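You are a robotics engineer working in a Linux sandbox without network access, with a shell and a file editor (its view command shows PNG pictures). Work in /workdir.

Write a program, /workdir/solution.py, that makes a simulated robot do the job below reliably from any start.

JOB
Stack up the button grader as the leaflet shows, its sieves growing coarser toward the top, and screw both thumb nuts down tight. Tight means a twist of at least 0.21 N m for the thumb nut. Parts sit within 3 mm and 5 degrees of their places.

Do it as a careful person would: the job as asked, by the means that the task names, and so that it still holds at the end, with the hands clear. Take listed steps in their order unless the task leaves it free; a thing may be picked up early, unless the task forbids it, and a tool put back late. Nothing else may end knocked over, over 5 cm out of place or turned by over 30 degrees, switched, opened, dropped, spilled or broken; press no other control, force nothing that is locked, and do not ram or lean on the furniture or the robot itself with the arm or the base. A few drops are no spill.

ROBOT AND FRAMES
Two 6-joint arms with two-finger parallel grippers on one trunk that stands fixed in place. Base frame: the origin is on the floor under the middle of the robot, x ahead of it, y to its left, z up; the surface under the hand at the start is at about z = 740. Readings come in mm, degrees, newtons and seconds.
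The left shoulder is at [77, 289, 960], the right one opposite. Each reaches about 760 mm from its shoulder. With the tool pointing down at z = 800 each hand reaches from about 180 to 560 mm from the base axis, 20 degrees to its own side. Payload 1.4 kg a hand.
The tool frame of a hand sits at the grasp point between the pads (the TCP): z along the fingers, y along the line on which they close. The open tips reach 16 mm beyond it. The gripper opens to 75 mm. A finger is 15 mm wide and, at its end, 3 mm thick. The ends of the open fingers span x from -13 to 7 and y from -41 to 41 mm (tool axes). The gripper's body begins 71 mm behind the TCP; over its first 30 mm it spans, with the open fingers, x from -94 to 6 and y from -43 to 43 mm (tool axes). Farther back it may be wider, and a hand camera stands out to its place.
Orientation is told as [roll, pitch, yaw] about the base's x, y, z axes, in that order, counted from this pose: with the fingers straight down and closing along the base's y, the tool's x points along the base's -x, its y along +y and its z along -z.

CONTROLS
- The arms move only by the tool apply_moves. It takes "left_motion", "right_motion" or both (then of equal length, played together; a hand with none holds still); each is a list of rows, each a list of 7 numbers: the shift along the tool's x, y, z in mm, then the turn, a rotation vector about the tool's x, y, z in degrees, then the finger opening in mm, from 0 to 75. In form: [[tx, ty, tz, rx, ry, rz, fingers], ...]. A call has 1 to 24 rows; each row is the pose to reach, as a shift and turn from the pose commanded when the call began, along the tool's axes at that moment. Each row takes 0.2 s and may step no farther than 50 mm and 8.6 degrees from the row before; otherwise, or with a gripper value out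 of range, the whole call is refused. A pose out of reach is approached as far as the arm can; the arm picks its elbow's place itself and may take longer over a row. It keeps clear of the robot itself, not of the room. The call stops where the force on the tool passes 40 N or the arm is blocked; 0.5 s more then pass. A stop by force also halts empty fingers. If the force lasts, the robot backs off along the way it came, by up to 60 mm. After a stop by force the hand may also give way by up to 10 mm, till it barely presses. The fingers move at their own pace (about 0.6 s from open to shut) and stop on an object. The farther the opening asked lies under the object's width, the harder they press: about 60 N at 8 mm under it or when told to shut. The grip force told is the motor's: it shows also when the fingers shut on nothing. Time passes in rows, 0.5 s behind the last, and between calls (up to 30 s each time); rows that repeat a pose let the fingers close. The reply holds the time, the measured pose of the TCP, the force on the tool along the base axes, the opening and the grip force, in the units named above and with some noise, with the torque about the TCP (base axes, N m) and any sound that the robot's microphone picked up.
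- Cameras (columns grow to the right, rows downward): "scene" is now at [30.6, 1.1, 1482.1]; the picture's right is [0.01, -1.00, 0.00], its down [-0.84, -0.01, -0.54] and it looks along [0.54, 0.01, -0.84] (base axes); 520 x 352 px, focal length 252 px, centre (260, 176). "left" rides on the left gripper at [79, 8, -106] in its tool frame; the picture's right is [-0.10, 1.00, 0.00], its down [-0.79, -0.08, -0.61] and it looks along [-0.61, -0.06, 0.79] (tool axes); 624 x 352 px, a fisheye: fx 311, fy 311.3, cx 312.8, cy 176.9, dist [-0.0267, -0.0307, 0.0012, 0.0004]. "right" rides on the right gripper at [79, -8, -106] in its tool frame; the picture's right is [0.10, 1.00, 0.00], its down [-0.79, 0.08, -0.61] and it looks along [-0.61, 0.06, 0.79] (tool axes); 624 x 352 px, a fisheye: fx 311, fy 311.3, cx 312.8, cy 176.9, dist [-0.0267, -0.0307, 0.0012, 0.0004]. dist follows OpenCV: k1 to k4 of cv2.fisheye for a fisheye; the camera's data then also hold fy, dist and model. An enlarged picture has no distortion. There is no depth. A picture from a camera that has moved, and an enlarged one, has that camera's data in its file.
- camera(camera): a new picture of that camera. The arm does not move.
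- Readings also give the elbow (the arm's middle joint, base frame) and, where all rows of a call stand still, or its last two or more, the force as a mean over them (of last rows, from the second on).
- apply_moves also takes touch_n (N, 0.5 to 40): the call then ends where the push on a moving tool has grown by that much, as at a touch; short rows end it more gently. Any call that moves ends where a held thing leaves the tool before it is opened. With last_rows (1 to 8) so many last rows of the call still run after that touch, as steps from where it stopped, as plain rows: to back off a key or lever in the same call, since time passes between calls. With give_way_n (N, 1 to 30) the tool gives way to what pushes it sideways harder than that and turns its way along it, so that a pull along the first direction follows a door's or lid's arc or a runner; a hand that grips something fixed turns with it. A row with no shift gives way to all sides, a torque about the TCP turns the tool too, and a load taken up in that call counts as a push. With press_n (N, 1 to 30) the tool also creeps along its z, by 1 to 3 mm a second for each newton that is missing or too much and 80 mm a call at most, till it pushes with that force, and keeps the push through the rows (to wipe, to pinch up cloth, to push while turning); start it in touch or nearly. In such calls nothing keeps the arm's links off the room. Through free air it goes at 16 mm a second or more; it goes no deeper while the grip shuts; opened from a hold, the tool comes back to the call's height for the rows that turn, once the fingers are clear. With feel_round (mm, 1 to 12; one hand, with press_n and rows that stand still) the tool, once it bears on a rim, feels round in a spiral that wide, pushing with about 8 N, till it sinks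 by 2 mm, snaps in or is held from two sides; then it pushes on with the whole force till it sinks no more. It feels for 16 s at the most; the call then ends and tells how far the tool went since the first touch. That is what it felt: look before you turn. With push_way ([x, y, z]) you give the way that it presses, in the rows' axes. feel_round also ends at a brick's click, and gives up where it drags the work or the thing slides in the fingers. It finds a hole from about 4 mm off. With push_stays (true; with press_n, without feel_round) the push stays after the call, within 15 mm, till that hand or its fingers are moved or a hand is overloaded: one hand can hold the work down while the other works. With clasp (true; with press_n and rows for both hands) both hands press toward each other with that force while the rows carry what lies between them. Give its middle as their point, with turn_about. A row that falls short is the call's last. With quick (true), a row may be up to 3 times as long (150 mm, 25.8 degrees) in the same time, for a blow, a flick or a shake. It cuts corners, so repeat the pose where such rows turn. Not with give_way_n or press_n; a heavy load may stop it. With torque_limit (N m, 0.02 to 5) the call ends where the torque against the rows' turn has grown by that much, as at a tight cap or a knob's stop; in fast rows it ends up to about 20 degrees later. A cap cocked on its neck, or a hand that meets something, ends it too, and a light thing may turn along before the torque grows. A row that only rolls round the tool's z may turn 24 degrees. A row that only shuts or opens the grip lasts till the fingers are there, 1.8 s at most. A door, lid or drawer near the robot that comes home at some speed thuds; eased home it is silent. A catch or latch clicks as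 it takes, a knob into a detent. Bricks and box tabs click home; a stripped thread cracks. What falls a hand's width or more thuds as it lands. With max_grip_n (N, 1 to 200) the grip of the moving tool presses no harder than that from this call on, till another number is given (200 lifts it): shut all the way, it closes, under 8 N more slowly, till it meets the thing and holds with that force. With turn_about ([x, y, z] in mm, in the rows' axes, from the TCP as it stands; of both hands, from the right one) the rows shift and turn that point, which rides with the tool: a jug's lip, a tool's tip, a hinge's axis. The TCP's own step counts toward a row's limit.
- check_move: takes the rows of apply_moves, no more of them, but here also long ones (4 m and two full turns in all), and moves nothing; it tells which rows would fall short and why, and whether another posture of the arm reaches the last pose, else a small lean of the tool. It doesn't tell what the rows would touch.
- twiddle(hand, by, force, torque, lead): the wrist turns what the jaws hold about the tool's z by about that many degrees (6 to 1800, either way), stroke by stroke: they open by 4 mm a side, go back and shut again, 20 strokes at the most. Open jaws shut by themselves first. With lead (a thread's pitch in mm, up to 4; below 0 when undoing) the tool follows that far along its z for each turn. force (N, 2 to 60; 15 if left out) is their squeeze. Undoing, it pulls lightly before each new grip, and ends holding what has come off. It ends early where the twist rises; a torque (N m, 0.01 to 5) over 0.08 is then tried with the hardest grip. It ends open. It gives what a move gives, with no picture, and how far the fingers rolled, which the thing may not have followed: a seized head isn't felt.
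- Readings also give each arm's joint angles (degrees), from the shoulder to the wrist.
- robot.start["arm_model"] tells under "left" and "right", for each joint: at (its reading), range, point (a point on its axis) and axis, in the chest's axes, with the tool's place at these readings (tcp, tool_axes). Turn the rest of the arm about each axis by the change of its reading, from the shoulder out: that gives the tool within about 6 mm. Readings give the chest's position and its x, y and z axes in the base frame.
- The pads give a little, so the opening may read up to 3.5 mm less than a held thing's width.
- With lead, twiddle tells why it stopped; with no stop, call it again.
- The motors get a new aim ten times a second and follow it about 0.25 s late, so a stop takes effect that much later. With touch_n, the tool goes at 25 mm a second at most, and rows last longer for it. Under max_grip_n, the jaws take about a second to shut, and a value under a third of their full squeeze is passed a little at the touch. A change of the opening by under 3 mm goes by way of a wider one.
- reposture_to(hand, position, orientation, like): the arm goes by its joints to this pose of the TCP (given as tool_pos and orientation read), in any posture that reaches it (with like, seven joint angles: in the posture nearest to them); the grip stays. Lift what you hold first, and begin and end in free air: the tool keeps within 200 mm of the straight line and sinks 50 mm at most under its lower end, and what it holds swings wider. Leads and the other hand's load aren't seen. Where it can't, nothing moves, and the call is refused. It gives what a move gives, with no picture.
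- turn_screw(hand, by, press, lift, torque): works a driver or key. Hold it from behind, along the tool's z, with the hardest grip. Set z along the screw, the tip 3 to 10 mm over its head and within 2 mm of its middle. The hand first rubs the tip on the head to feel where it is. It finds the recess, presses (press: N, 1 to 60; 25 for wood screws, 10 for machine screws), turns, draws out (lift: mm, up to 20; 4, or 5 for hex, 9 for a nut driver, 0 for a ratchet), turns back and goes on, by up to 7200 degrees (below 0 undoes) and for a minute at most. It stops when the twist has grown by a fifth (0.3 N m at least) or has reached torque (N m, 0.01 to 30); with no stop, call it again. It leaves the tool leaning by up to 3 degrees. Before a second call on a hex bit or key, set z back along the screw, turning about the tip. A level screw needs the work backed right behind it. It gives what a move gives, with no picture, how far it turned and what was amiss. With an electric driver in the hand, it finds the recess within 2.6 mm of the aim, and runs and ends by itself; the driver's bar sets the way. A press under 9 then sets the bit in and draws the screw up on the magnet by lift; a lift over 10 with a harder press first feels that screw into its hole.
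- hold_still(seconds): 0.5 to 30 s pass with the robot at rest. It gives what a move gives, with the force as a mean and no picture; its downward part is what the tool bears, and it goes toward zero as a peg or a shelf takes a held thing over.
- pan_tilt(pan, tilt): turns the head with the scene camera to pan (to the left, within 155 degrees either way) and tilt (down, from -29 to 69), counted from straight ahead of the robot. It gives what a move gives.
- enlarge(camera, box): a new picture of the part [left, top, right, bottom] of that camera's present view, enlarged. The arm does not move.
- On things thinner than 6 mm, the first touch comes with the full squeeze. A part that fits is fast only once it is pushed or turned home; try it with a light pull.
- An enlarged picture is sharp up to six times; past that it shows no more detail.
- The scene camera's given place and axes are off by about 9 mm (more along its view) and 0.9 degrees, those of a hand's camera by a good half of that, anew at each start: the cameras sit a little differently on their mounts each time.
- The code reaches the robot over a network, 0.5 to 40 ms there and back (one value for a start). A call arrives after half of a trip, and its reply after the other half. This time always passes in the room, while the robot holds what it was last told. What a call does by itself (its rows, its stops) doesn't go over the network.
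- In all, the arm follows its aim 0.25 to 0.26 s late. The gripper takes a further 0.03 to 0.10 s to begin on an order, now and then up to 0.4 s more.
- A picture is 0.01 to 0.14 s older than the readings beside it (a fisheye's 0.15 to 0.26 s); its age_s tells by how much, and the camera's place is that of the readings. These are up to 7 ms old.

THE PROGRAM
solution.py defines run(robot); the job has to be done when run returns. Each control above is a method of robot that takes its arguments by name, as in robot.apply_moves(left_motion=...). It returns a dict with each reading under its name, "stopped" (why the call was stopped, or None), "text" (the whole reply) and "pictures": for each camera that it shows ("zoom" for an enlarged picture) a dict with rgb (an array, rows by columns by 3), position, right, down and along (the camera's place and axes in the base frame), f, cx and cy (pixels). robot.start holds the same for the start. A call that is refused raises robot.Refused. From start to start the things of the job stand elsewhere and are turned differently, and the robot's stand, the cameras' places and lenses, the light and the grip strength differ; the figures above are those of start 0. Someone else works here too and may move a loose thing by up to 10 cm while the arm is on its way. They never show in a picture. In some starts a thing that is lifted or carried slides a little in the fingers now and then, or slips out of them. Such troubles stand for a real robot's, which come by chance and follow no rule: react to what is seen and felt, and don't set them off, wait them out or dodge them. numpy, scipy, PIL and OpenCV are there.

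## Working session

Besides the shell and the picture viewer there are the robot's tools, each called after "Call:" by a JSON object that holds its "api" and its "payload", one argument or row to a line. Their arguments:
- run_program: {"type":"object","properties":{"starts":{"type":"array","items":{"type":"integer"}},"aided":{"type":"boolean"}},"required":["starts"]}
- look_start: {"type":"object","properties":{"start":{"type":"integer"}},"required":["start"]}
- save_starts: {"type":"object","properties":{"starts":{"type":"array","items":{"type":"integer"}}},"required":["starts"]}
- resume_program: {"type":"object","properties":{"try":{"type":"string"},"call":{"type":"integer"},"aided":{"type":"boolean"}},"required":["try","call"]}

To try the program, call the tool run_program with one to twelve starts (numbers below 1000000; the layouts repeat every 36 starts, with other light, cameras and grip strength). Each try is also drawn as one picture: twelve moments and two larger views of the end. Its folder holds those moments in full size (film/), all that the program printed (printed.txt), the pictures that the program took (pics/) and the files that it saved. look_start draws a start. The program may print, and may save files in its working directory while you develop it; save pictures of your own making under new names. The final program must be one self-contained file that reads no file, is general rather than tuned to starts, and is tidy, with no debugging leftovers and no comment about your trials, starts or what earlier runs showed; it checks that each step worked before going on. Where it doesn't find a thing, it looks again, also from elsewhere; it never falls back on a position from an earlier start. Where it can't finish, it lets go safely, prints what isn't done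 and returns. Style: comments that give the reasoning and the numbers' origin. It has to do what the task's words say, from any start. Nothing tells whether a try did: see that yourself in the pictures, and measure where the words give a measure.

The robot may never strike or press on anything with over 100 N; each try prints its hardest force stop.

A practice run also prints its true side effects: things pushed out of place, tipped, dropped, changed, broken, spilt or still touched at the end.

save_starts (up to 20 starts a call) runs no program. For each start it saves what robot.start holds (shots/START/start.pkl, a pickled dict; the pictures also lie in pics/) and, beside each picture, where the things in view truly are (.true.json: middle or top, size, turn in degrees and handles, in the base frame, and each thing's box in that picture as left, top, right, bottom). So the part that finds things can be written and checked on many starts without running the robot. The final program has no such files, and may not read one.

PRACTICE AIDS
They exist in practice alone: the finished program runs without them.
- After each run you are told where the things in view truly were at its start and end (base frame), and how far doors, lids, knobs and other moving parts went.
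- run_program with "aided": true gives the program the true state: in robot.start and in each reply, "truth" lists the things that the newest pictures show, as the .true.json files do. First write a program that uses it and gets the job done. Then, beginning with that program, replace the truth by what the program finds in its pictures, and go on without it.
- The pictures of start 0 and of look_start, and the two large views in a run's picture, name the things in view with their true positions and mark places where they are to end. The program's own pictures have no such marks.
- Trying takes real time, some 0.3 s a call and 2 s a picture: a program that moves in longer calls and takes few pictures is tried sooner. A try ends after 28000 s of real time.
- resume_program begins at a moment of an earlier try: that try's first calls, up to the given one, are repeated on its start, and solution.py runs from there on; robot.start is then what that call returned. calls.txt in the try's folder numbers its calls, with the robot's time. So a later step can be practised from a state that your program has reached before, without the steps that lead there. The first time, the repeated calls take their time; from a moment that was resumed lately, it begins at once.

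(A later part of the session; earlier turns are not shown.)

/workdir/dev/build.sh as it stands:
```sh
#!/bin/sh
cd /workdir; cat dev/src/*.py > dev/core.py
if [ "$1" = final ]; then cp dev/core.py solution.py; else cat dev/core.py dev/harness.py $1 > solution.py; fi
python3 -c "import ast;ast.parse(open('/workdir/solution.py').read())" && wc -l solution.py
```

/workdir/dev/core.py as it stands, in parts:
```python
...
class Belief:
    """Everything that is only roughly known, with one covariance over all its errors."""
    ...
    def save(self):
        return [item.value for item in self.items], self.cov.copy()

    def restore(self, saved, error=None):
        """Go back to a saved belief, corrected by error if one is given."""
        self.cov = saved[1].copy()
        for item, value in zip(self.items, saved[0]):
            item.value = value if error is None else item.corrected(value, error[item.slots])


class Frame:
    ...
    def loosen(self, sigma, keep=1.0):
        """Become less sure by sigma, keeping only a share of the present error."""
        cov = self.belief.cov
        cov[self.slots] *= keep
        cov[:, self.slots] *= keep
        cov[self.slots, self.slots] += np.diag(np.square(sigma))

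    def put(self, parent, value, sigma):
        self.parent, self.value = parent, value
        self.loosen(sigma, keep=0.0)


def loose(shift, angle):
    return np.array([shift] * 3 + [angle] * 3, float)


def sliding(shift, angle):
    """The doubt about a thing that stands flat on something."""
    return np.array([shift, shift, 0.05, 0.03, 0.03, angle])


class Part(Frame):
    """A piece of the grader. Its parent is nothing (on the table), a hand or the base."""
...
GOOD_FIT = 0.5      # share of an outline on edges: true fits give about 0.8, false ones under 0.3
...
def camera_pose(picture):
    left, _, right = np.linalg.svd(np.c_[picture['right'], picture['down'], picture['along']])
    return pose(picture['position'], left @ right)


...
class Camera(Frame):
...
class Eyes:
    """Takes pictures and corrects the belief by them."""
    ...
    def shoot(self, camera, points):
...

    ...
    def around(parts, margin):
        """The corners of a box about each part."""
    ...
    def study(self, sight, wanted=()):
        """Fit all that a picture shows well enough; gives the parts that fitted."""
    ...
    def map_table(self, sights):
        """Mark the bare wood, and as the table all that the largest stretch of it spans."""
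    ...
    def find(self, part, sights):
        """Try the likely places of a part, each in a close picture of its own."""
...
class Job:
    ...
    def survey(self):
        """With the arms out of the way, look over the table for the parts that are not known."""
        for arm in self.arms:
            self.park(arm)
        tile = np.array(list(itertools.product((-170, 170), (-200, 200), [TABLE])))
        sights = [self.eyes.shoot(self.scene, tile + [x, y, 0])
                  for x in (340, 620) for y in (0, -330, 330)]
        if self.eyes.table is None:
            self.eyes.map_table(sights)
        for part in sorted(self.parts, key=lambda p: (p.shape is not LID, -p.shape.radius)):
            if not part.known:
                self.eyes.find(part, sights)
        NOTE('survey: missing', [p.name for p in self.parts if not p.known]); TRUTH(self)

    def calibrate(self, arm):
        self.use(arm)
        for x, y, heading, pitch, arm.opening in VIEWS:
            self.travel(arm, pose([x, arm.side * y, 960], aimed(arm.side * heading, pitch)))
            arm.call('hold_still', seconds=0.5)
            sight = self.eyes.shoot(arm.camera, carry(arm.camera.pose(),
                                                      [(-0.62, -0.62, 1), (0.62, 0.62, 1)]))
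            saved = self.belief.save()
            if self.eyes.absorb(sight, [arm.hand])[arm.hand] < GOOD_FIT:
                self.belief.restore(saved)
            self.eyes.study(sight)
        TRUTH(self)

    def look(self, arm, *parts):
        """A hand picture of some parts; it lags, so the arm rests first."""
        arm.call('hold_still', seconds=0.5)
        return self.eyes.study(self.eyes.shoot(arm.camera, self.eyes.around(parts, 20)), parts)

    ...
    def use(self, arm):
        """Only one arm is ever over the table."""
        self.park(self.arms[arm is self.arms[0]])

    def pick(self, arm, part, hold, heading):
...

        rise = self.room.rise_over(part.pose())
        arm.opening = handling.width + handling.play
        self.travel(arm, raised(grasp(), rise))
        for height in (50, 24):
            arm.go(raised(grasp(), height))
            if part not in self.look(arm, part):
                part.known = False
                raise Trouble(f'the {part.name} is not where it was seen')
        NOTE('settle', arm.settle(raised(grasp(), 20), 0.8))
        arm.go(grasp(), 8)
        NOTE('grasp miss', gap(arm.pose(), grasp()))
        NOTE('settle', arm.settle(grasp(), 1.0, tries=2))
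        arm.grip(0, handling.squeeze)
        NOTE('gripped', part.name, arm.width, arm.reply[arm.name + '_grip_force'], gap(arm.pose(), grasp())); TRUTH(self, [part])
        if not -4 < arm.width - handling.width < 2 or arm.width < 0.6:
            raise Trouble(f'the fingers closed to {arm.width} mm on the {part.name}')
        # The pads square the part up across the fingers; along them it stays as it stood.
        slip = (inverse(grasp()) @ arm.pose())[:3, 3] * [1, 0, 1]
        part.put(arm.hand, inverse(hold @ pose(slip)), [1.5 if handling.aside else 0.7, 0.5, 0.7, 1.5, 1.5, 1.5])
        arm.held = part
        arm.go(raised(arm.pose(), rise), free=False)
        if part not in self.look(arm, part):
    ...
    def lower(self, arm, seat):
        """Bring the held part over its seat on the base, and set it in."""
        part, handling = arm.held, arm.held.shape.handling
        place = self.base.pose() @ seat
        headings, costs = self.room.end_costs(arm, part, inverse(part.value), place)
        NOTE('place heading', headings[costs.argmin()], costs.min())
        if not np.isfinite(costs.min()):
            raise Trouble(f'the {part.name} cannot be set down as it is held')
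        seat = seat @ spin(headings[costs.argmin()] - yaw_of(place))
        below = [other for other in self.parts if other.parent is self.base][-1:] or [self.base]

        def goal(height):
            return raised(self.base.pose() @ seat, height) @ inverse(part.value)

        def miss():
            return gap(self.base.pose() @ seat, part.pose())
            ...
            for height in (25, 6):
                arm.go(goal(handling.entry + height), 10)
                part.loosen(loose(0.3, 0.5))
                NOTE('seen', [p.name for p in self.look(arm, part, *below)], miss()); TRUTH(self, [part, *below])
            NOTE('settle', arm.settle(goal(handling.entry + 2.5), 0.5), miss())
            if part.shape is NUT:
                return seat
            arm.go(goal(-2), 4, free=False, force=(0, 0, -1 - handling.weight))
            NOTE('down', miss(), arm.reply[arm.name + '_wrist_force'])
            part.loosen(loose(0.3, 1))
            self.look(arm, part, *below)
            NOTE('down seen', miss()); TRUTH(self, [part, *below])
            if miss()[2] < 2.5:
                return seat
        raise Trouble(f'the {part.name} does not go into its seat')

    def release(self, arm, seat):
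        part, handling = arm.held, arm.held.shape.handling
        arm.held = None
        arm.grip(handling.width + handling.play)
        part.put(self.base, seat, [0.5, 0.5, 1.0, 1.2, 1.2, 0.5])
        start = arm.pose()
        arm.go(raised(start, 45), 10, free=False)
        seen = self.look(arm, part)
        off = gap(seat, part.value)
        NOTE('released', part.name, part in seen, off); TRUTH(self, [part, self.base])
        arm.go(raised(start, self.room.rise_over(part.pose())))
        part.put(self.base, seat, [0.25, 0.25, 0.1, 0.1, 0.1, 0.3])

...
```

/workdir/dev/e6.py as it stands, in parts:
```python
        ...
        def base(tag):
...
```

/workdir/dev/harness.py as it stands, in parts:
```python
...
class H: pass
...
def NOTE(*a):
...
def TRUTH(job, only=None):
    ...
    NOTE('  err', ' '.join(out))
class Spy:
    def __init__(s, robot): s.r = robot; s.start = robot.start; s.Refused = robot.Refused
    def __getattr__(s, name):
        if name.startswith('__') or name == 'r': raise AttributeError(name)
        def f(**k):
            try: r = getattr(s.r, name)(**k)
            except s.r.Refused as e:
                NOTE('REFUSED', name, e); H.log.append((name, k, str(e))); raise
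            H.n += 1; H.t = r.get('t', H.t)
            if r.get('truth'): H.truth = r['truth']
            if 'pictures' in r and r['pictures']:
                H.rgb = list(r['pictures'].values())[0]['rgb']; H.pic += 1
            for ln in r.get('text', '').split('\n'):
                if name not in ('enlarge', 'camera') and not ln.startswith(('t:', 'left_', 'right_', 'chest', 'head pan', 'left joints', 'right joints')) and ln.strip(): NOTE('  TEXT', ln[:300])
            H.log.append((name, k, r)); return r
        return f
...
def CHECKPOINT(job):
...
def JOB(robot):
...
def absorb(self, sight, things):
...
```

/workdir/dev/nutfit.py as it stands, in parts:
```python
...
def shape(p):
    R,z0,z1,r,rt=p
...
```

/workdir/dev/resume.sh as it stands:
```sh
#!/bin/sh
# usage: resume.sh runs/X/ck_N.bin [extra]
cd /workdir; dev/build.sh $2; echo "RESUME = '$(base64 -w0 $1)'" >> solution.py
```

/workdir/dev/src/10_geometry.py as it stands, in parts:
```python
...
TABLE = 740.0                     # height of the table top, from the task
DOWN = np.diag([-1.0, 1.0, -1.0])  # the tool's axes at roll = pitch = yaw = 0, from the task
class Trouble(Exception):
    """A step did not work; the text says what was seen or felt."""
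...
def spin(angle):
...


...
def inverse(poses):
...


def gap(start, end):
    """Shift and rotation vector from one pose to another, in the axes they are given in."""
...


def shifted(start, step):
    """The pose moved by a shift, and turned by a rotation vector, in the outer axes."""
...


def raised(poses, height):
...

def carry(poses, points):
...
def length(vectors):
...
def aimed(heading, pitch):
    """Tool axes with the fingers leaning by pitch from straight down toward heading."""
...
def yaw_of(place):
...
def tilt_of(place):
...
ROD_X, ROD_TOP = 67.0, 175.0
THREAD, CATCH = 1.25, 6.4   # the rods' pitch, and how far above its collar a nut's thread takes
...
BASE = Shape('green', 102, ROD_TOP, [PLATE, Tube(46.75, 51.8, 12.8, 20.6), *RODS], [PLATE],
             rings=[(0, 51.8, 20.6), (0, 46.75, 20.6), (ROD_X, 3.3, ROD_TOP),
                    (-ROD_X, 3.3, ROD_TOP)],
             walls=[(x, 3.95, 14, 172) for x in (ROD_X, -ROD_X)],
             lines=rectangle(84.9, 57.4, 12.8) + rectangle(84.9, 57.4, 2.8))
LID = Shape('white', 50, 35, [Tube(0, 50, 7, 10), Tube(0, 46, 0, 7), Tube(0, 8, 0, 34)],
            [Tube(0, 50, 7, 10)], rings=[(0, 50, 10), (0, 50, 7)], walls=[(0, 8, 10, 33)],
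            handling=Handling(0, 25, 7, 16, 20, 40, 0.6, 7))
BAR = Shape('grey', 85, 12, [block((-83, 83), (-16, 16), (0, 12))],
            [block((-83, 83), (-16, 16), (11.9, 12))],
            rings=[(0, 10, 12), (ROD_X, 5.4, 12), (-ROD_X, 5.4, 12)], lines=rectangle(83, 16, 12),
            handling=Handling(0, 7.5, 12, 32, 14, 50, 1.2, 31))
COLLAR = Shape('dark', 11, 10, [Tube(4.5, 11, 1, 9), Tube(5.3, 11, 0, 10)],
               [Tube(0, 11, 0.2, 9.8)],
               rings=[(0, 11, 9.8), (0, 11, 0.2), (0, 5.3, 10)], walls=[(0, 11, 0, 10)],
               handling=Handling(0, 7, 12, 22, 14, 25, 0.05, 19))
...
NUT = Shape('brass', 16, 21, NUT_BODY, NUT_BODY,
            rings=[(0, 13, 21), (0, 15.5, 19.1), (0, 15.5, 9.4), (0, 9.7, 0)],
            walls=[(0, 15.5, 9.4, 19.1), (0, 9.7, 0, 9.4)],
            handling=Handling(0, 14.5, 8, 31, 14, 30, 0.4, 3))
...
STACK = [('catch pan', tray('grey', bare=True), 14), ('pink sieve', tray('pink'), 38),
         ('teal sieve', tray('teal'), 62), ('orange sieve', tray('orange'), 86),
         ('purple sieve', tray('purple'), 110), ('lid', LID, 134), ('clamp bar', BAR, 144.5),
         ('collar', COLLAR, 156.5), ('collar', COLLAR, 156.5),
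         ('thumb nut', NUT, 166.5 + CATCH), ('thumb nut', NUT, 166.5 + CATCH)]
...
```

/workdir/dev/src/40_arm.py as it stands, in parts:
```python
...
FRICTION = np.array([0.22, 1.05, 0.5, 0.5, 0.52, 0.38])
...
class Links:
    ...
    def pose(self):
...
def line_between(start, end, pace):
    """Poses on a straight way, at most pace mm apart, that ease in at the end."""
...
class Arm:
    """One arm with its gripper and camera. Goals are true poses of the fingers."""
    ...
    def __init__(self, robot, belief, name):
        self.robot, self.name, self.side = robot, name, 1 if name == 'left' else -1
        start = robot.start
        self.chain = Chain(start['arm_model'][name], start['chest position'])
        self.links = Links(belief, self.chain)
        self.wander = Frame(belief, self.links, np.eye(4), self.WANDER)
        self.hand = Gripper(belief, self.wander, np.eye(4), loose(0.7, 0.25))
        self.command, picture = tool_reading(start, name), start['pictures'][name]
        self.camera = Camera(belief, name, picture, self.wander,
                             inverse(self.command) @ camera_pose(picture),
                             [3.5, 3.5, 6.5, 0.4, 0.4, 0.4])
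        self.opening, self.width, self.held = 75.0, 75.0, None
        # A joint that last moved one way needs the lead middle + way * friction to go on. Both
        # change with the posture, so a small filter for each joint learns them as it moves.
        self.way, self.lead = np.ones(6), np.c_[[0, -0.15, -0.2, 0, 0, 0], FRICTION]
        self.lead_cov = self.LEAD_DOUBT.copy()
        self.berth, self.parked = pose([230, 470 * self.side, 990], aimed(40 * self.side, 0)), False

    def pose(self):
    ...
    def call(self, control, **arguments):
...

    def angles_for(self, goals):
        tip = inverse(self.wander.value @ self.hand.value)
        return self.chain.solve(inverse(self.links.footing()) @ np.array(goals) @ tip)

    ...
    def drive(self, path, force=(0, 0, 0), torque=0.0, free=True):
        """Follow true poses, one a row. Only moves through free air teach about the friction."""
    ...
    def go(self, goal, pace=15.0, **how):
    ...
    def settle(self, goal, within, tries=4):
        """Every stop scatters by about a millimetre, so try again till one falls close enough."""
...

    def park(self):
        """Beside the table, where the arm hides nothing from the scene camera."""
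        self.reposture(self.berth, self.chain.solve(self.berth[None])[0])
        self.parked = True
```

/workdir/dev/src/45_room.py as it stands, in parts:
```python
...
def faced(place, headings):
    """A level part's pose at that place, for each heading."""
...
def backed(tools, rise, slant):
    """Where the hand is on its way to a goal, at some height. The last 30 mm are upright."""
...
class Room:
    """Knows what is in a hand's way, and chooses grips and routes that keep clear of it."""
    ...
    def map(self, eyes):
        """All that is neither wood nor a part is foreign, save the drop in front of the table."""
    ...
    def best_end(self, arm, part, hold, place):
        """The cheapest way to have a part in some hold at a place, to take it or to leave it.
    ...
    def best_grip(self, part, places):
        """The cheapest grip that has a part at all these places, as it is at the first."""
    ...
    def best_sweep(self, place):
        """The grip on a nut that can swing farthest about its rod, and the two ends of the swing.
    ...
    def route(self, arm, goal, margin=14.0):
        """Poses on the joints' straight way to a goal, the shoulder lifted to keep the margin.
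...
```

```bash
cd /workdir; cat > dev/src/50_job.py <<'EOF'


# ----------------------------------------------------------------------------------- the job

# Poses that turn every joint both ways over the work, to learn an arm's errors from:
# (x, y and heading toward the arm's own side, pitch, finger opening).
VIEWS = ((330, 200, -5, 0, 75), (390, 90, -65, 12, 40), (400, 200, 15, 20, 15),
         (300, 110, -35, 0, 55))
SEATED = 1.7    # a part caught on a rim or a rod's tip stands at least 3 mm too high


class Wrench:
    """A hand at a nut that is on its rod. It turns the nut by swinging about the rod."""

    def __init__(self, nut, grip, ends):
        self.nut, self.grip, self.arm = nut, grip, grip.arm
        self.heading, (self.low, self.high) = grip.heading, ends

    def goal(self, heading):
        return faced(self.nut.pose(), [heading])[0] @ self.grip.hold

    def swing(self, heading, free=True):
        way = np.linspace(self.heading, heading, int(abs(heading - self.heading) / 7) + 2)[1:]
        self.arm.drive([self.goal(step) for step in way], free=free)
        self.heading = heading

    def let_go(self):
        self.arm.grip(NUT.handling.width + NUT.handling.play)

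    def take(self, squeeze):
        self.swing(self.high)
        self.arm.grip(0, squeeze)
        self.arm.check_grip(self.nut)

    def turn(self, angle):
        """Turn clockwise, which is down the thread; gives the moment read against it."""
        self.nut.value = raised(self.nut.value, -THREAD * angle / 360)
        self.swing(self.heading - angle, free=False)
        return self.arm.reply[self.arm.name + '_moment'][2]


class Job:
    def __init__(self, robot):
        self.robot, self.belief = robot, Belief()
        self.base = Part(self.belief, 'base', BASE)
        self.stack = [Part(self.belief, *entry) for entry in STACK]
        self.parts = [self.base, *self.stack]
        self.arms = [Arm(robot, self.belief, name) for name in ('left', 'right')]
        self.eyes, self.room = Eyes(robot, self.belief, self.parts), Room(self.parts, self.arms)
        self.eyes.grippers = [arm.hand for arm in self.arms]

    # ---- looking

    def begin(self):
        for arm in self.arms:
            arm.park()
        self.robot.pan_tilt(pan=0, tilt=60)
        picture = self.robot.camera(camera='scene')['pictures']['scene']
        self.scene = Camera(self.belief, 'scene', picture, None, camera_pose(picture),
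                            [6, 6, 10, 0.7, 0.7, 0.7])
        self.survey()
        self.room.map(self.eyes)
        for arm in self.arms:
            self.calibrate(arm)

    def survey(self):
        """With the arms out of the way, look over the table for the parts that are not known."""
        for arm in self.arms:
            self.park(arm)
        tile = np.array(list(itertools.product((-170, 170), (-200, 200), [TABLE])))
        sights = [self.eyes.shoot(self.scene, tile + [x, y, 0])
                  for x in (340, 620) for y in (0, -330, 330)]
        if self.eyes.table is None:
            self.eyes.map_table(sights)
        for part in sorted(self.parts, key=lambda p: (p.shape is not LID, -p.shape.radius)):
            if not part.known:
                self.eyes.find(part, sights)
        NOTE('survey: missing', [p.name for p in self.parts if not p.known]); TRUTH(self)

    def calibrate(self, arm):
        for x, y, heading, pitch, arm.opening in VIEWS:
            self.travel(arm, pose([x, arm.side * y, 960], aimed(arm.side * heading, pitch)))
            arm.call('hold_still', seconds=0.5)
            sight = self.eyes.shoot(arm.camera, carry(arm.camera.pose(),
                                                      [(-0.62, -0.62, 1), (0.62, 0.62, 1)]))
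            saved = self.belief.save()
            if self.eyes.absorb(sight, [arm.hand])[arm.hand] < GOOD_FIT:
                self.belief.restore(saved)
            self.eyes.study(sight)
        TRUTH(self)

    def look(self, arm, *parts):
        """A hand picture of some parts; it lags, so the arm rests first."""
        arm.call('hold_still', seconds=0.5)
        if arm.held:        # it may have slid in the fingers
            arm.held.loosen(loose(0.3, 0.5))
        return self.eyes.study(self.eyes.shoot(arm.camera, self.eyes.around(parts, 20)), parts)

    # ---- moving

    def travel(self, arm, goal):
        """Only one arm is ever over the table."""
        if goal is not arm.berth:
            self.park(self.arms[arm is self.arms[0]])
        arm.drive(self.room.route(arm, goal))

    def park(self, arm):
        if not arm.parked:
            self.travel(arm, arm.berth)
            arm.park()

    def come(self, grip, goal):
        """Go to where the way down to a goal begins, and note it as the way out again."""
        top = backed(goal, grip.rise, grip.slant)
        self.travel(grip.arm, top)
        grip.arm.way_out = top

    def pick(self, part, grip):
        arm, handling = grip.arm, part.shape.handling

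        def grasp(height=0):
            place = part.pose()
            turned = grip.heading - yaw_of(place)
            turned = 180 * round(turned / 180) if part.shape is BAR else turned
            return backed(place @ spin(turned) @ grip.hold, height, grip.slant)

        arm.opening = handling.width + handling.play
        self.come(grip, grasp())
        for height in (min(50, grip.rise), 24):
            arm.go(grasp(height))
            if part not in self.look(arm, part):
                part.known = False
                raise Trouble(f'the {part.name} is not where it was seen')
        arm.settle(grasp(20), 0.8)
        arm.go(grasp(), 8)
        NOTE('grasp miss', gap(arm.pose(), grasp()))
        arm.settle(grasp(), 1.2, tries=2)
        arm.grip(0, handling.squeeze)
        NOTE('gripped', part.name, arm.width, arm.reply[arm.name + '_grip_force'], gap(arm.pose(), grasp())); TRUTH(self, [part])
        arm.check_grip(part)
        # The pads square the part up across the fingers; along them it stays as it stood.
        slip = (inverse(grasp()) @ arm.pose())[:3, 3] * [1, 0, 1]
        part.put(arm.hand, inverse(grip.hold @ pose(slip)),
                 [1.5 if handling.aside else 0.7, 0.5, 0.7, 1.5, 1.5, 1.5])
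        arm.held = part
        arm.leave()
        seen = self.look(arm, part)
        NOTE('in hand', part in seen, gap(inverse(grip.hold), part.value)); TRUTH(self, [part])

    def lower(self, arm, seat):
        """Bring the held part over its seat on the base and set it in; gives its pose there."""
        part, entry = arm.held, arm.held.shape.handling.entry
        place = self.base.pose() @ seat
        grip = self.room.best_end(arm, part, inverse(part.value), place)
        NOTE('place heading', grip.heading, grip.cost)
        if not np.isfinite(grip.cost):
            raise Trouble(f'the {part.name} cannot be set down as it is held')
        seat = seat @ spin(grip.heading - yaw_of(place))
        stacked = [other for other in self.parts if other.parent is self.base]
        below = max(stacked, default=self.base,
                    key=lambda other: other.level - length(other.value[:2, 3] - seat[:2, 3]))

        def goal(*offset):
            return shifted(self.base.pose() @ seat, offset) @ inverse(part.value)

        def miss():
            return gap(self.base.pose() @ seat, part.pose())

        self.come(grip, goal(0, 0, 0))
        self.look(arm, part, self.base)
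        for attempt in range(5):
            for height in (20, 6):
                arm.go(goal(0, 0, entry + height), 10)
                NOTE('seen', [p.name for p in self.look(arm, part, below)], miss()); TRUTH(self, [part, below])
            arm.settle(goal(0, 0, entry + 2.5), 0.6)
            NOTE('settled', miss())
            arm.go(goal(0, 0, -1), 3, free=False)
            NOTE('down', miss(), arm.reply[arm.name + '_wrist_force'])
            if miss()[2] > SEATED - 0.5:
                # Caught on an edge: bear down a little more and stir, wider at each attempt.
                stir = 1.5 + 0.5 * attempt
                arm.drive([goal(stir * math.cos(a), stir * math.sin(a), -3)
                           for a in np.radians(range(0, 361, 30))] + [goal(0, 0, -2)], free=False)
                NOTE('stirred', miss(), arm.reply[arm.name + '_wrist_force'])
            self.look(arm, part, below)
            NOTE('down seen', miss()); TRUTH(self, [part, below])
            if miss()[2] < SEATED:
                return seat
        raise Trouble(f'the {part.name} does not go into its seat')

    def release(self, arm, seat):
        part, handling = arm.held, arm.held.shape.handling
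        arm.held = None
        arm.grip(handling.width + handling.play)
        part.put(self.base, seat, [0.5, 0.5, 1.0, 1.2, 1.2, 0.5])
        arm.go(raised(arm.pose(), 24), 10, free=False)
        seen = self.look(arm, part)
        off = gap(seat, part.value)
        NOTE('released', part.name, part in seen, off); TRUTH(self, [part, self.base])
        arm.leave()
        part.put(self.base, seat, [0.25, 0.25, 0.4 if part.shape is NUT else 0.1, 0.1, 0.1, 0.3])

    def fit(self, part, seat):
        for attempt in range(3):
            try:
                if not all(other.known for other in (part, self.base)):
                    self.survey()
                grip = self.room.best_grip(part, [part.pose(), self.base.pose() @ seat])
                NOTE('PLAN', part.name, grip.cost, grip.arm and (grip.arm.name, round(tilt_of(grip.hold @ pose(axes=DOWN))), grip[3:]))
                self.pick(part, grip)
                self.release(grip.arm, self.lower(grip.arm, seat))
                return
            except Trouble as trouble:
                NOTE('TROUBLE', trouble)
                if part.known:
                    raise
                for arm in self.arms:
                    arm.leave()

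    # ---- the nuts

    def clearance(self, nut):
        """How far a nut still stands above its collar."""
        collar = min((part for part in self.stack if part.shape is COLLAR),
                     key=lambda part: length(part.value[:3, 3] - nut.value[:3, 3]))
        return nut.value[2, 3] - collar.value[2, 3] - COLLAR.height

    def watch(self, wrench):
        """The strokes may have nudged the base, and the pads may have slipped on the nut."""
        self.base.loosen(sliding(0.4, 0.25))
        wrench.nut.loosen([0, 0, 0.12, 0, 0, 0])
        before = self.clearance(wrench.nut)
        seen = self.look(wrench.arm, wrench.nut)
        NOTE('watch', [p.name[:4] for p in seen], before, self.clearance(wrench.nut)); TRUTH(self, [wrench.nut, self.base])

    def reach(self, nut):
        """Bring an open hand round a nut that is on its rod."""
        grip, ends = self.room.best_sweep(nut.pose())
        NOTE('SWEEP', grip.cost, grip.arm and (grip.arm.name, round(tilt_of(grip.hold @ pose(axes=DOWN))), grip[3:]), ends)
        if ends is None:
            raise Trouble('no hand can turn a thumb nut where it is')
        wrench = Wrench(nut, grip, ends)
        grip.arm.opening = NUT.handling.width + NUT.handling.play
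        self.come(grip, wrench.goal(grip.heading))
        self.watch(wrench)
        grip.arm.go(wrench.goal(grip.heading), 8)
        self.watch(wrench)
        return wrench

    def run_down(self, nut, clearance):
        wrench = self.reach(nut)
        for stroke in range(120):
            angle = min(wrench.high - wrench.low, (self.clearance(nut) - clearance) / THREAD * 360)
            if angle < 15:
                break
            wrench.take(20)
            m = wrench.turn(angle)
            NOTE('stroke', angle, self.clearance(nut), m, NUTS())
            wrench.let_go()
            if stroke % 3 == 2:
                wrench.swing(wrench.grip.heading)
                self.watch(wrench)
        wrench.swing(wrench.grip.heading)
        wrench.arm.leave()

    def do(self):
        if not hasattr(self, 'scene'):
            self.begin()
        for k, part in enumerate(self.stack):
            if part.parent is not self.base:
                CHECKPOINT(self)
                self.fit(part, pose([0 if k < 7 else ROD_X * (1, -1)[k % 2], 0, part.level]))
                if part.shape is NUT:
                    self.run_down(part, 0.7)
        CHECKPOINT(self)


def run(robot):
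    JOB(robot).do()
EOF
python3 - <<'EOF'
p='/workdir/dev/src/40_arm.py'; s=open(p).read()
s=s.replace("""    def angles_for(self, goals):""","""    def check_grip(self, part):
        \"\"\"The pads give by up to 3.5 mm, by the task; shut on nothing they read under 0.6.\"\"\"
        if not max(0.6, part.shape.handling.width - 4) < self.width < part.shape.handling.width + 2:
            raise Trouble(f'the fingers closed to {self.width} mm on the {part.name}')

    def angles_for(self, goals):""")
s=s.replace("""    def park(self):""","""    def leave(self):
        \"\"\"Go back up the way that the hand came down, at first straight up.\"\"\"
        if self.way_out is not None:
            start, top = self.pose(), self.way_out
            clear = raised(start, np.clip(top[2, 3] - start[2, 3], 0, 26))
            self.way_out = None
            self.drive([*line_between(clear, start, 10)[-2::-1], *line_between(clear, top, 20)])

    def park(self):""")
s=s.replace("self.opening, self.width, self.held = 75.0, 75.0, None","self.opening, self.width, self.held, self.way_out = 75.0, 75.0, None, None")
open(p,'w').write(s)
p='/workdir/dev/harness.py'; s=open(p).read()
s=s.replace("class Spy:","""def NUTS():
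    if not H.truth: return ''
    return ' '.join(f"{t['name'][:3]}({t['centre'][0]:.0f},{t['centre'][1]:.0f},{t['centre'][2]:.0f} y{t['yaw']:.0f} t{t['tilt']})" for t in H.truth if t['name'] in ('thumb nut', 'collar', 'grader base') and t['centre'][2] > 800)
class Spy:""")
s=s.replace("if not ln.startswith","if not ln.startswith")
open(p,'w').write(s)
EOF
grep -n "line_between" -A9 dev/src/40_arm.py | head -14
cat > dev/x_nut3.py <<'EOF'

def _run(robot):
    j = JOB(robot)
    for a in j.arms: a.lead, a.lead_cov, a.way_out = np.c_[[0, -0.15, -0.2, 0, 0, 0], FRICTION], Arm.LEAD_DOUBT.copy(), None
    j.room.arms, j.room.base = j.arms, j.base
    for p, e in zip(j.stack, STACK):
        if p.parent is j.base: p.value = raised(p.value, e[2] - p.value[2, 3]) if p.shape in (BAR, COLLAR) else p.value
        p.level = e[2]
    j.do()
    for rnd in range(4):
        for nut in j.stack[9:]:
            w = j.reach(nut); w.take(40)
            while w.heading - 8 >= max(w.low, w.high - 88):
                m = w.turn(8); p = w.arm.pose() @ inverse(w.grip.hold)
                NOTE('  step', w.heading, j.clearance(nut), 'lag', yaw_of(p) - w.heading, 'M', m, (p - nut.pose())[:3, 3], NUTS())
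            w.let_go(); w.swing(w.grip.heading); w.arm.leave()
        CHECKPOINT(j)
    for a in j.arms: j.park(a)
    r = robot.apply_moves(left_motion=[[0, 0, -45 * k, 0, 0, 0, 75] for k in range(1, 17)]); NOTE(r['text'], r['stopped'])
EOF
dev/resume.sh runs/013_start0/ck_417.bin dev/x_nut3.py
```

```text
133:def line_between(start, end, pace):
134-    """Poses on a straight way, at most pace mm apart, that ease in at the end."""
135-    step = gap(start, end)
136-    far = max(length(step[:3]), 4 * length(step[3:]))       # 4 mm count as much as a degree
137-    marks, stride = [far], 2.0
138-    while marks[-1] > stride + 1:
139-        marks.append(marks[-1] - stride)
140-        stride = min(pace, 2.5 * stride)
141-    return [shifted(start, step * mark / (far + 1e-9)) for mark in reversed(marks)]
142-
--
282:        self.drive(line_between(self.pose(), goal, pace), **how)
283-
284-    def settle(self, goal, within, tries=4):
1640 solution.py
```

Call:
{"api": "resume_program", "payload": {
  "try": "013_start0",
  "call": 417,
  "aided": true
}}

```text
start 0: the program ran to its end; ended at 1357 s after 474 calls; force stops 0; side effects: none; picture: runs/022_start0/film.png
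truly, at the start (base frame, mm): grader base middle [540.0, -43.0, 828.0], turned -92.0 degrees; catch pan middle [386.0, -253.0, 755.0], turned -108.0 degrees; pink sieve middle [660.0, 201.0, 755.0], turned -167.0 degrees; teal sieve middle [519.0, -233.0, 755.0], turned -93.0 degrees; orange sieve middle [380.0, 188.0, 755.0], turned -74.0 degrees; purple sieve middle [663.0, -231.0, 755.0], turned -104.0 degrees; grader lid middle [517.0, 128.0, 757.0], turned -101.0 degrees; clamp bar middle [435.0, -36.0, 746.0], turned -92.0 degrees; collar middle [346.0, -19.0, 745.0], turned -69.0 degrees; collar middle [386.0, 47.0, 745.0], turned -117.0 degrees; thumb nut middle [330.0, 65.0, 750.0], turned -8.0 degrees; thumb nut middle [360.0, -97.0, 750.0], turned 29.0 degrees; teal box left front ear middle [404.0, -371.0, 741.0], turned to -0.0 degrees (shut 90.0, open 0.0); teal box left side middle [493.0, -371.0, 741.0], turned to 0.0 degrees (shut 90.0, open 0.0); blue t-shirt middle [449.0, 410.0, 762.0], its own corners (two of the hem, then the upper outer ends) [[423.0, 426.0, 741.0], [466.0, 378.0, 776.0], [463.0, 330.0, 773.0], [413.0, 511.0, 746.0]], the middle of its top edge [552.0, 348.0, 744.0], 25% lying open; teal box inner wall middle [355.0, -500.0, 741.0], turned to -0.0 degrees (shut 90.0, open 0.0)
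truly, at the end (base frame, mm): grader base middle [540.0, -43.0, 828.0], turned -92.0 degrees; catch pan middle [541.0, -42.0, 770.0], turned -54.0 degrees; pink sieve middle [541.0, -42.0, 794.0], turned 152.0 degrees; teal sieve middle [541.0, -42.0, 818.0], turned -53.0 degrees; orange sieve middle [541.0, -42.0, 842.0], turned -97.0 degrees; purple sieve middle [541.0, -42.0, 866.0], turned -79.0 degrees; grader lid middle [541.0, -41.0, 892.0], turned -118.0 degrees; clamp bar middle [541.0, -42.0, 891.0], turned -92.0 degrees; collar middle [543.0, 24.0, 902.0], turned -56.0 degrees; collar middle [538.0, -109.0, 902.0], turned -160.0 degrees; thumb nut middle [538.0, -110.0, 917.0], turned 61.0 degrees; thumb nut middle [542.0, 24.0, 917.0], turned -171.0 degrees; teal box inner wall middle [355.0, -500.0, 741.0], turned to -0.0 degrees (shut 90.0, open 0.0); teal box wall top middle [381.0, -500.0, 741.0], turned to -0.0 degrees (shut 90.0, open 0.0); teal box front wall middle [406.0, -500.0, 741.0], turned to -0.0 degrees (shut 90.0, open 0.0); teal box left front ear middle [404.0, -371.0, 741.0], turned to -0.0 degrees (shut 90.0, open 0.0)
truly, parts that move: teal box left front ear turns from 90 (shut) to 0 (open) degrees: -0 at the start, -0 to -0 on the way, -0 at the end; teal box left side turns from 90 (shut) to 0 (open) degrees: 0 at the start, 0 to 0 on the way, 0 at the end; teal box inner wall turns from 90 (shut) to 0 (open) degrees: -0 at the start, -0 to -0 on the way, -0 at the end; teal box wall top turns from 90 (shut) to 0 (open) degrees: -0 at the start, -0 to -0 on the way, -0 at the end; teal box front wall turns from 90 (shut) to 0 (open) degrees: -0 at the start, -0 to -0 on the way, -0 at the end; teal box left back ear turns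 from 90 (shut) to 0 (open) degrees: 0 at the start, 0 to 0 on the way, 0 at the end; teal box left lid wing turns from 90 (shut) to 0 (open) degrees: 0 at the start, 0 to 0 on the way, 0 at the end
```

```bash
cd /workdir; grep -v "  fit p" runs/022_start0/notes.txt | grep -v "joints allow" | grep -v "  step" | sed -E 's/col\([^)]*\) //g; s/gra\([^)]*\) //' | cut -c1-190 | head -120
```

```text
[417 0s] CHECKPOINT 417
[417 0s] PLAN thumb nut 0.44 ('right', 28, (np.float64(56.0), 60, 0))
[430 559s] grasp miss [ 0.2  -0.28 -0.06 -0.14  0.14  0.05]
[431 560s] gripped thumb nut 30.6 27.6 [ 0.3  -0.13  1.03 -0.07  0.18 -0.3 ]
[431 560s]   err thum(-7.9,-3.3,0.5)
[434 563s] in hand True [-0.33  0.08 -1.12 -0.2   0.65  0.11]
[434 563s]   err thum(-8.3,-3.4,1.1)
[434 563s] place heading 24.0 0.02
[440 572s] seen ['lid', 'clamp bar', 'collar', 'thumb nut'] [-0.75  0.07 18.84 -0.34  0.53  0.05]
[440 572s]   err coll(-8.0,-5.0,-0.3) thum(-9.0,-5.0,-0.6)
[443 575s] seen ['lid', 'clamp bar', 'collar', 'thumb nut'] [-1.25  0.45  8.45  0.1   0.01 -0.02]
[443 575s]   err coll(-8.1,-4.9,-0.4) thum(-8.6,-4.7,-0.0 t1)
[447 579s] settled [-0.95 -0.61  4.46 -0.21  0.26  0.09]
[448 580s] down [ 0.34  0.15  0.7   0.06 -0.12 -0.06] [5.5, 1.2, -0.4]
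[450 581s] down seen [ 0.14  0.29  0.67 -0.42  0.73 -0.03]
[450 581s]   err coll(-8.1,-4.9,-0.4) thum(-9.0,-4.8,0.2)
[454 585s] released thumb nut True [0.16 0.22 0.94 0.97 0.43 0.  ]
[454 585s]   err base(-8.6,-5.3,-0.4) thum(-9.3,-4.9,0.5)
[455 586s] SWEEP 0.84 ('right', 28, (np.float64(24.0), 30, 0)) [-40.  80.]
[458 589s] watch ['lid', 'clam', 'coll', 'thum'] 6.39 7.18
[458 589s]   err base(-8.6,-5.3,-0.4) thum(-9.2,-4.9,0.3)
[461 592s] watch ['lid', 'clam', 'coll', 'thum'] 7.18 7.09
[461 592s]   err base(-8.6,-5.1,-0.4) thum(-9.2,-4.6,0.2)
[464 601s] stroke 120.0 6.68 0.07 thu(538,-110,924 y-160 t0)
[468 611s] stroke 120.0 6.26 0.1 thu(538,-110,924 y81 t0)
[472 622s] stroke 120.0 5.84 0.1 thu(538,-110,923 y-38 t0)
[476 627s] watch ['clam', 'coll', 'thum'] 5.84 5.89
[476 627s]   err base(-8.8,-5.3,-0.4) thum(-9.4,-4.9,0.1)
[479 636s] stroke 120.0 5.47 0.15 thu(538,-110,923 y-157 t0)
[483 647s] stroke 120.0 5.05 0.14 thu(538,-110,922 y84 t0)
[487 658s] stroke 120.0 4.64 0.11 thu(538,-110,922 y-35 t0)
[491 662s] watch ['clam', 'coll', 'thum'] 4.64 4.49
[491 662s]   err base(-8.9,-5.3,-0.4) thum(-9.3,-5.0,-0.3)
[494 671s] stroke 120.0 4.07 0.08 thu(538,-110,922 y-155 t0)
[498 682s] stroke 120.0 3.66 0.09 thu(538,-110,921 y86 t0)
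[502 693s] stroke 120.0 3.24 0.08 thu(538,-110,921 y-33 t0)
[506 697s] watch ['clam', 'coll', 'thum'] 3.24 3.19
[506 697s]   err base(-8.9,-5.3,-0.4) thum(-9.4,-5.0,-0.5)
[509 706s] stroke 120.0 2.77 0.04 thu(538,-110,920 y-152 t0)
[513 717s] stroke 120.0 2.36 0.09 thu(538,-110,920 y90 t0)
[517 728s] stroke 120.0 1.94 0.02 thu(538,-110,919 y-27 t0)
[521 733s] watch ['clam', 'coll', 'thum'] 1.94 1.91
[521 733s]   err base(-8.8,-5.3,-0.4) thum(-9.3,-5.0,0.2)
[524 741s] stroke 120.0 1.49 0.09 thu(538,-110,919 y-145 t0)
[528 752s] stroke 120.0 1.07 0.11 thu(538,-110,919 y96 t0)
[532 763s] stroke 107.12 0.7 0.12 thu(538,-110,918 y-11 t0)
[536 767s] watch ['clam', 'coll', 'thum'] 0.7 0.73
[536 767s]   err base(-8.8,-5.5,-0.4) thum(-9.4,-5.2,0.0)
[538 770s] CHECKPOINT 538
[538 770s] PLAN thumb nut 0.72 ('left', 35, (np.float64(-48.0), 60, 0))
[554 799s] grasp miss [ 1.62  0.2   0.62  0.14 -0.25  0.3 ]
[557 802s] gripped thumb nut 30.2 27.8 [-1.98  3.54 -2.07  0.8   0.25 -0.01]
[557 802s]   err thum(-9.6,-3.4,-0.5)
[560 805s] in hand True [ 5.03  0.08 -0.22 -0.15  1.3   0.1 ]
[560 805s]   err thum(-8.8,-4.9,-0.2 t1)
[560 805s] place heading -32.0 0.07
[566 815s] seen ['lid', 'clamp bar', 'collar', 'thumb nut'] [-0.47  1.2  22.1   0.12  0.   -0.  ]
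[566 815s]   err coll(-8.2,-4.7,-0.4) thum(-8.2,-4.6,-0.5 t1)
[569 817s] seen ['lid', 'clamp bar', 'collar', 'thumb nut'] [-1.28 -1.03 10.17  0.19  0.36 -0.08]
[569 817s]   err coll(-8.2,-4.6,-0.4) thum(-8.0,-4.8,-0.4)
[573 822s] settled [-0.6   1.53  4.67  0.24  0.27  0.07]
[574 822s] down [ 0.22  0.46  1.13 -0.09 -0.07  0.2 ] [5.8, -3.0, 2.7]
[576 824s] down seen [-0.78  0.08  0.54  0.37  0.67  0.17]
[576 824s]   err coll(-8.2,-5.7,-0.5) thum(-8.3,-5.6,-0.1)
[580 828s] released thumb nut True [-0.28  0.26 -0.25  1.83 -1.01 -0.  ]
[580 828s]   err base(-8.8,-5.6,-0.3) thum(-7.6,-5.9,-0.9)
[581 829s] SWEEP 1.14 ('left', 41, (np.float64(-32.0), 30, 0)) [-80.  16.]
[584 833s] watch ['lid', 'clam', 'coll', 'thum'] 6.35 6.54
[584 833s]   err base(-8.8,-5.6,-0.3) thum(-8.0,-5.6,-0.4)
[587 836s] watch ['lid', 'clam', 'coll', 'thum'] 6.54 6.65
[587 836s]   err base(-8.9,-5.4,-0.3) thum(-8.3,-5.5,-0.3)
[590 844s] stroke 96.0 6.32 0.08 thu(537,-110,918 y-11 t0) thu(542,24,924 y-51 t0)
[594 853s] stroke 96.0 5.98 0.08 thu(537,-110,918 y-11 t0) thu(542,24,924 y-147 t0)
[598 863s] stroke 96.0 5.65 0.08 thu(537,-110,918 y-11 t0) thu(542,24,923 y117 t0)
[602 867s] watch ['lid', 'clam', 'coll', 'thum'] 5.65 5.69
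[602 867s]   err base(-8.6,-5.1,-0.3) thum(-8.3,-5.2,-0.2)
[605 875s] stroke 96.0 5.36 0.03 thu(537,-110,918 y-11 t0) thu(542,24,923 y23 t0)
[609 884s] stroke 96.0 5.03 0.07 thu(537,-110,918 y-11 t0) thu(542,24,923 y-72 t0)
[613 894s] stroke 96.0 4.69 0.04 thu(537,-110,918 y-11 t0) thu(542,24,922 y-168 t0)
[617 898s] watch ['lid', 'clam', 'coll', 'thum'] 4.69 4.72
[617 898s]   err base(-8.5,-4.8,-0.3) thum(-8.4,-5.0,-0.1)
[620 906s] stroke 96.0 4.39 0.07 thu(537,-110,918 y-11 t0) thu(542,24,922 y97 t0)
[624 915s] stroke 96.0 4.05 0.02 thu(537,-110,918 y-11 t0) thu(542,24,922 y0 t0)
[628 924s] stroke 96.0 3.72 0.12 thu(537,-110,918 y-11 t0) thu(542,24,921 y-94 t0)
[632 928s] watch ['lid', 'clam', 'coll', 'thum'] 3.72 3.7
[632 928s]   err base(-8.3,-4.6,-0.2) thum(-8.4,-4.8,-0.1)
[635 936s] stroke 96.0 3.37 0.08 thu(537,-110,918 y-11 t0) thu(542,24,921 y171 t0)
[639 945s] stroke 96.0 3.03 0.09 thu(537,-110,918 y-11 t0) thu(542,24,921 y76 t0)
[643 955s] stroke 96.0 2.7 0.05 thu(537,-110,918 y-11 t0) thu(542,24,920 y-20 t0)
[647 959s] watch ['lid', 'clam', 'coll', 'thum'] 2.7 2.71
[647 959s]   err base(-8.4,-4.5,-0.2) thum(-8.4,-4.7,-0.1)
[650 966s] stroke 96.0 2.38 0.1 thu(537,-110,918 y-11 t0) thu(542,24,920 y-116 t0)
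[654 976s] stroke 96.0 2.04 0.03 thu(537,-110,918 y-11 t0) thu(542,24,920 y147 t0)
[658 986s] stroke 96.0 1.71 -0.03 thu(538,-110,918 y-11 t0) thu(542,24,919 y52 t0)
[662 990s] watch ['lid', 'clam', 'coll', 'thum'] 1.71 1.63
[662 990s]   err base(-8.3,-4.4,-0.2) thum(-8.5,-4.7,-0.1)
[665 998s] stroke 96.0 1.3 0.02 thu(538,-110,918 y-11 t0) thu(542,24,919 y-43 t0)
[669 1008s] stroke 96.0 0.97 0.13 thu(538,-110,918 y-11 t0) thu(542,24,919 y-138 t0)
[673 1016s] stroke 76.78 0.7 0.07 thu(538,-110,918 y-11 t0) thu(542,24,919 y145 t0)
[677 1020s] watch ['lid', 'clam', 'coll', 'thum'] 0.7 0.7
[677 1020s]   err base(-8.4,-4.2,-0.2) thum(-8.7,-4.6,-1.1)
[679 1023s] CHECKPOINT 679
[679 1023s] SWEEP 0.83 ('right', 28, (np.float64(24.0), 30, 0)) [-40.  80.]
[686 1042s] watch ['lid', 'clam', 'coll', 'thum'] 0.65 0.24
[686 1042s]   err base(-7.9,-4.4,-0.2) thum(-8.7,-4.2,-0.5)
[689 1045s] watch ['clam', 'coll', 'thum'] 0.24 0.14
[689 1045s]   err base(-7.7,-4.4,-0.2) thum(-8.6,-4.2,-0.6)
[705 1064s] SWEEP 1.14 ('left', 41, (np.float64(-32.0), 30, 0)) [-80.  16.]
[712 1083s] watch ['lid', 'clam', 'coll', 'thum'] 0.72 0.8
[712 1083s]   err base(-7.8,-4.4,-0.3) thum(-8.0,-4.8,-1.0)
[715 1086s] watch ['lid', 'clam', 'coll', 'thum'] 0.8 0.76
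[715 1086s]   err base(-8.1,-4.4,-0.2) thum(-8.4,-4.8,-1.0)
[731 1105s] CHECKPOINT 731
[731 1105s] SWEEP 0.83 ('right', 28, (np.float64(24.0), 30, 0)) [-40.  80.]
[738 1123s] watch ['lid', 'clam', 'coll', 'thum'] -0.16 -0.23
[738 1123s]   err base(-7.8,-4.5,-0.2) thum(-8.6,-4.4,-1.0)
[741 1126s] watch ['clam', 'coll', 'thum'] -0.23 -0.17
[741 1126s]   err base(-7.8,-4.6,-0.2) thum(-8.6,-4.4,-0.9)
[757 1145s] SWEEP 1.14 ('left', 41, (np.float64(-32.0), 30, 0)) [-80.  16.]
[764 1164s] watch ['lid', 'clam', 'coll', 'thum'] 0.46 0.4
```

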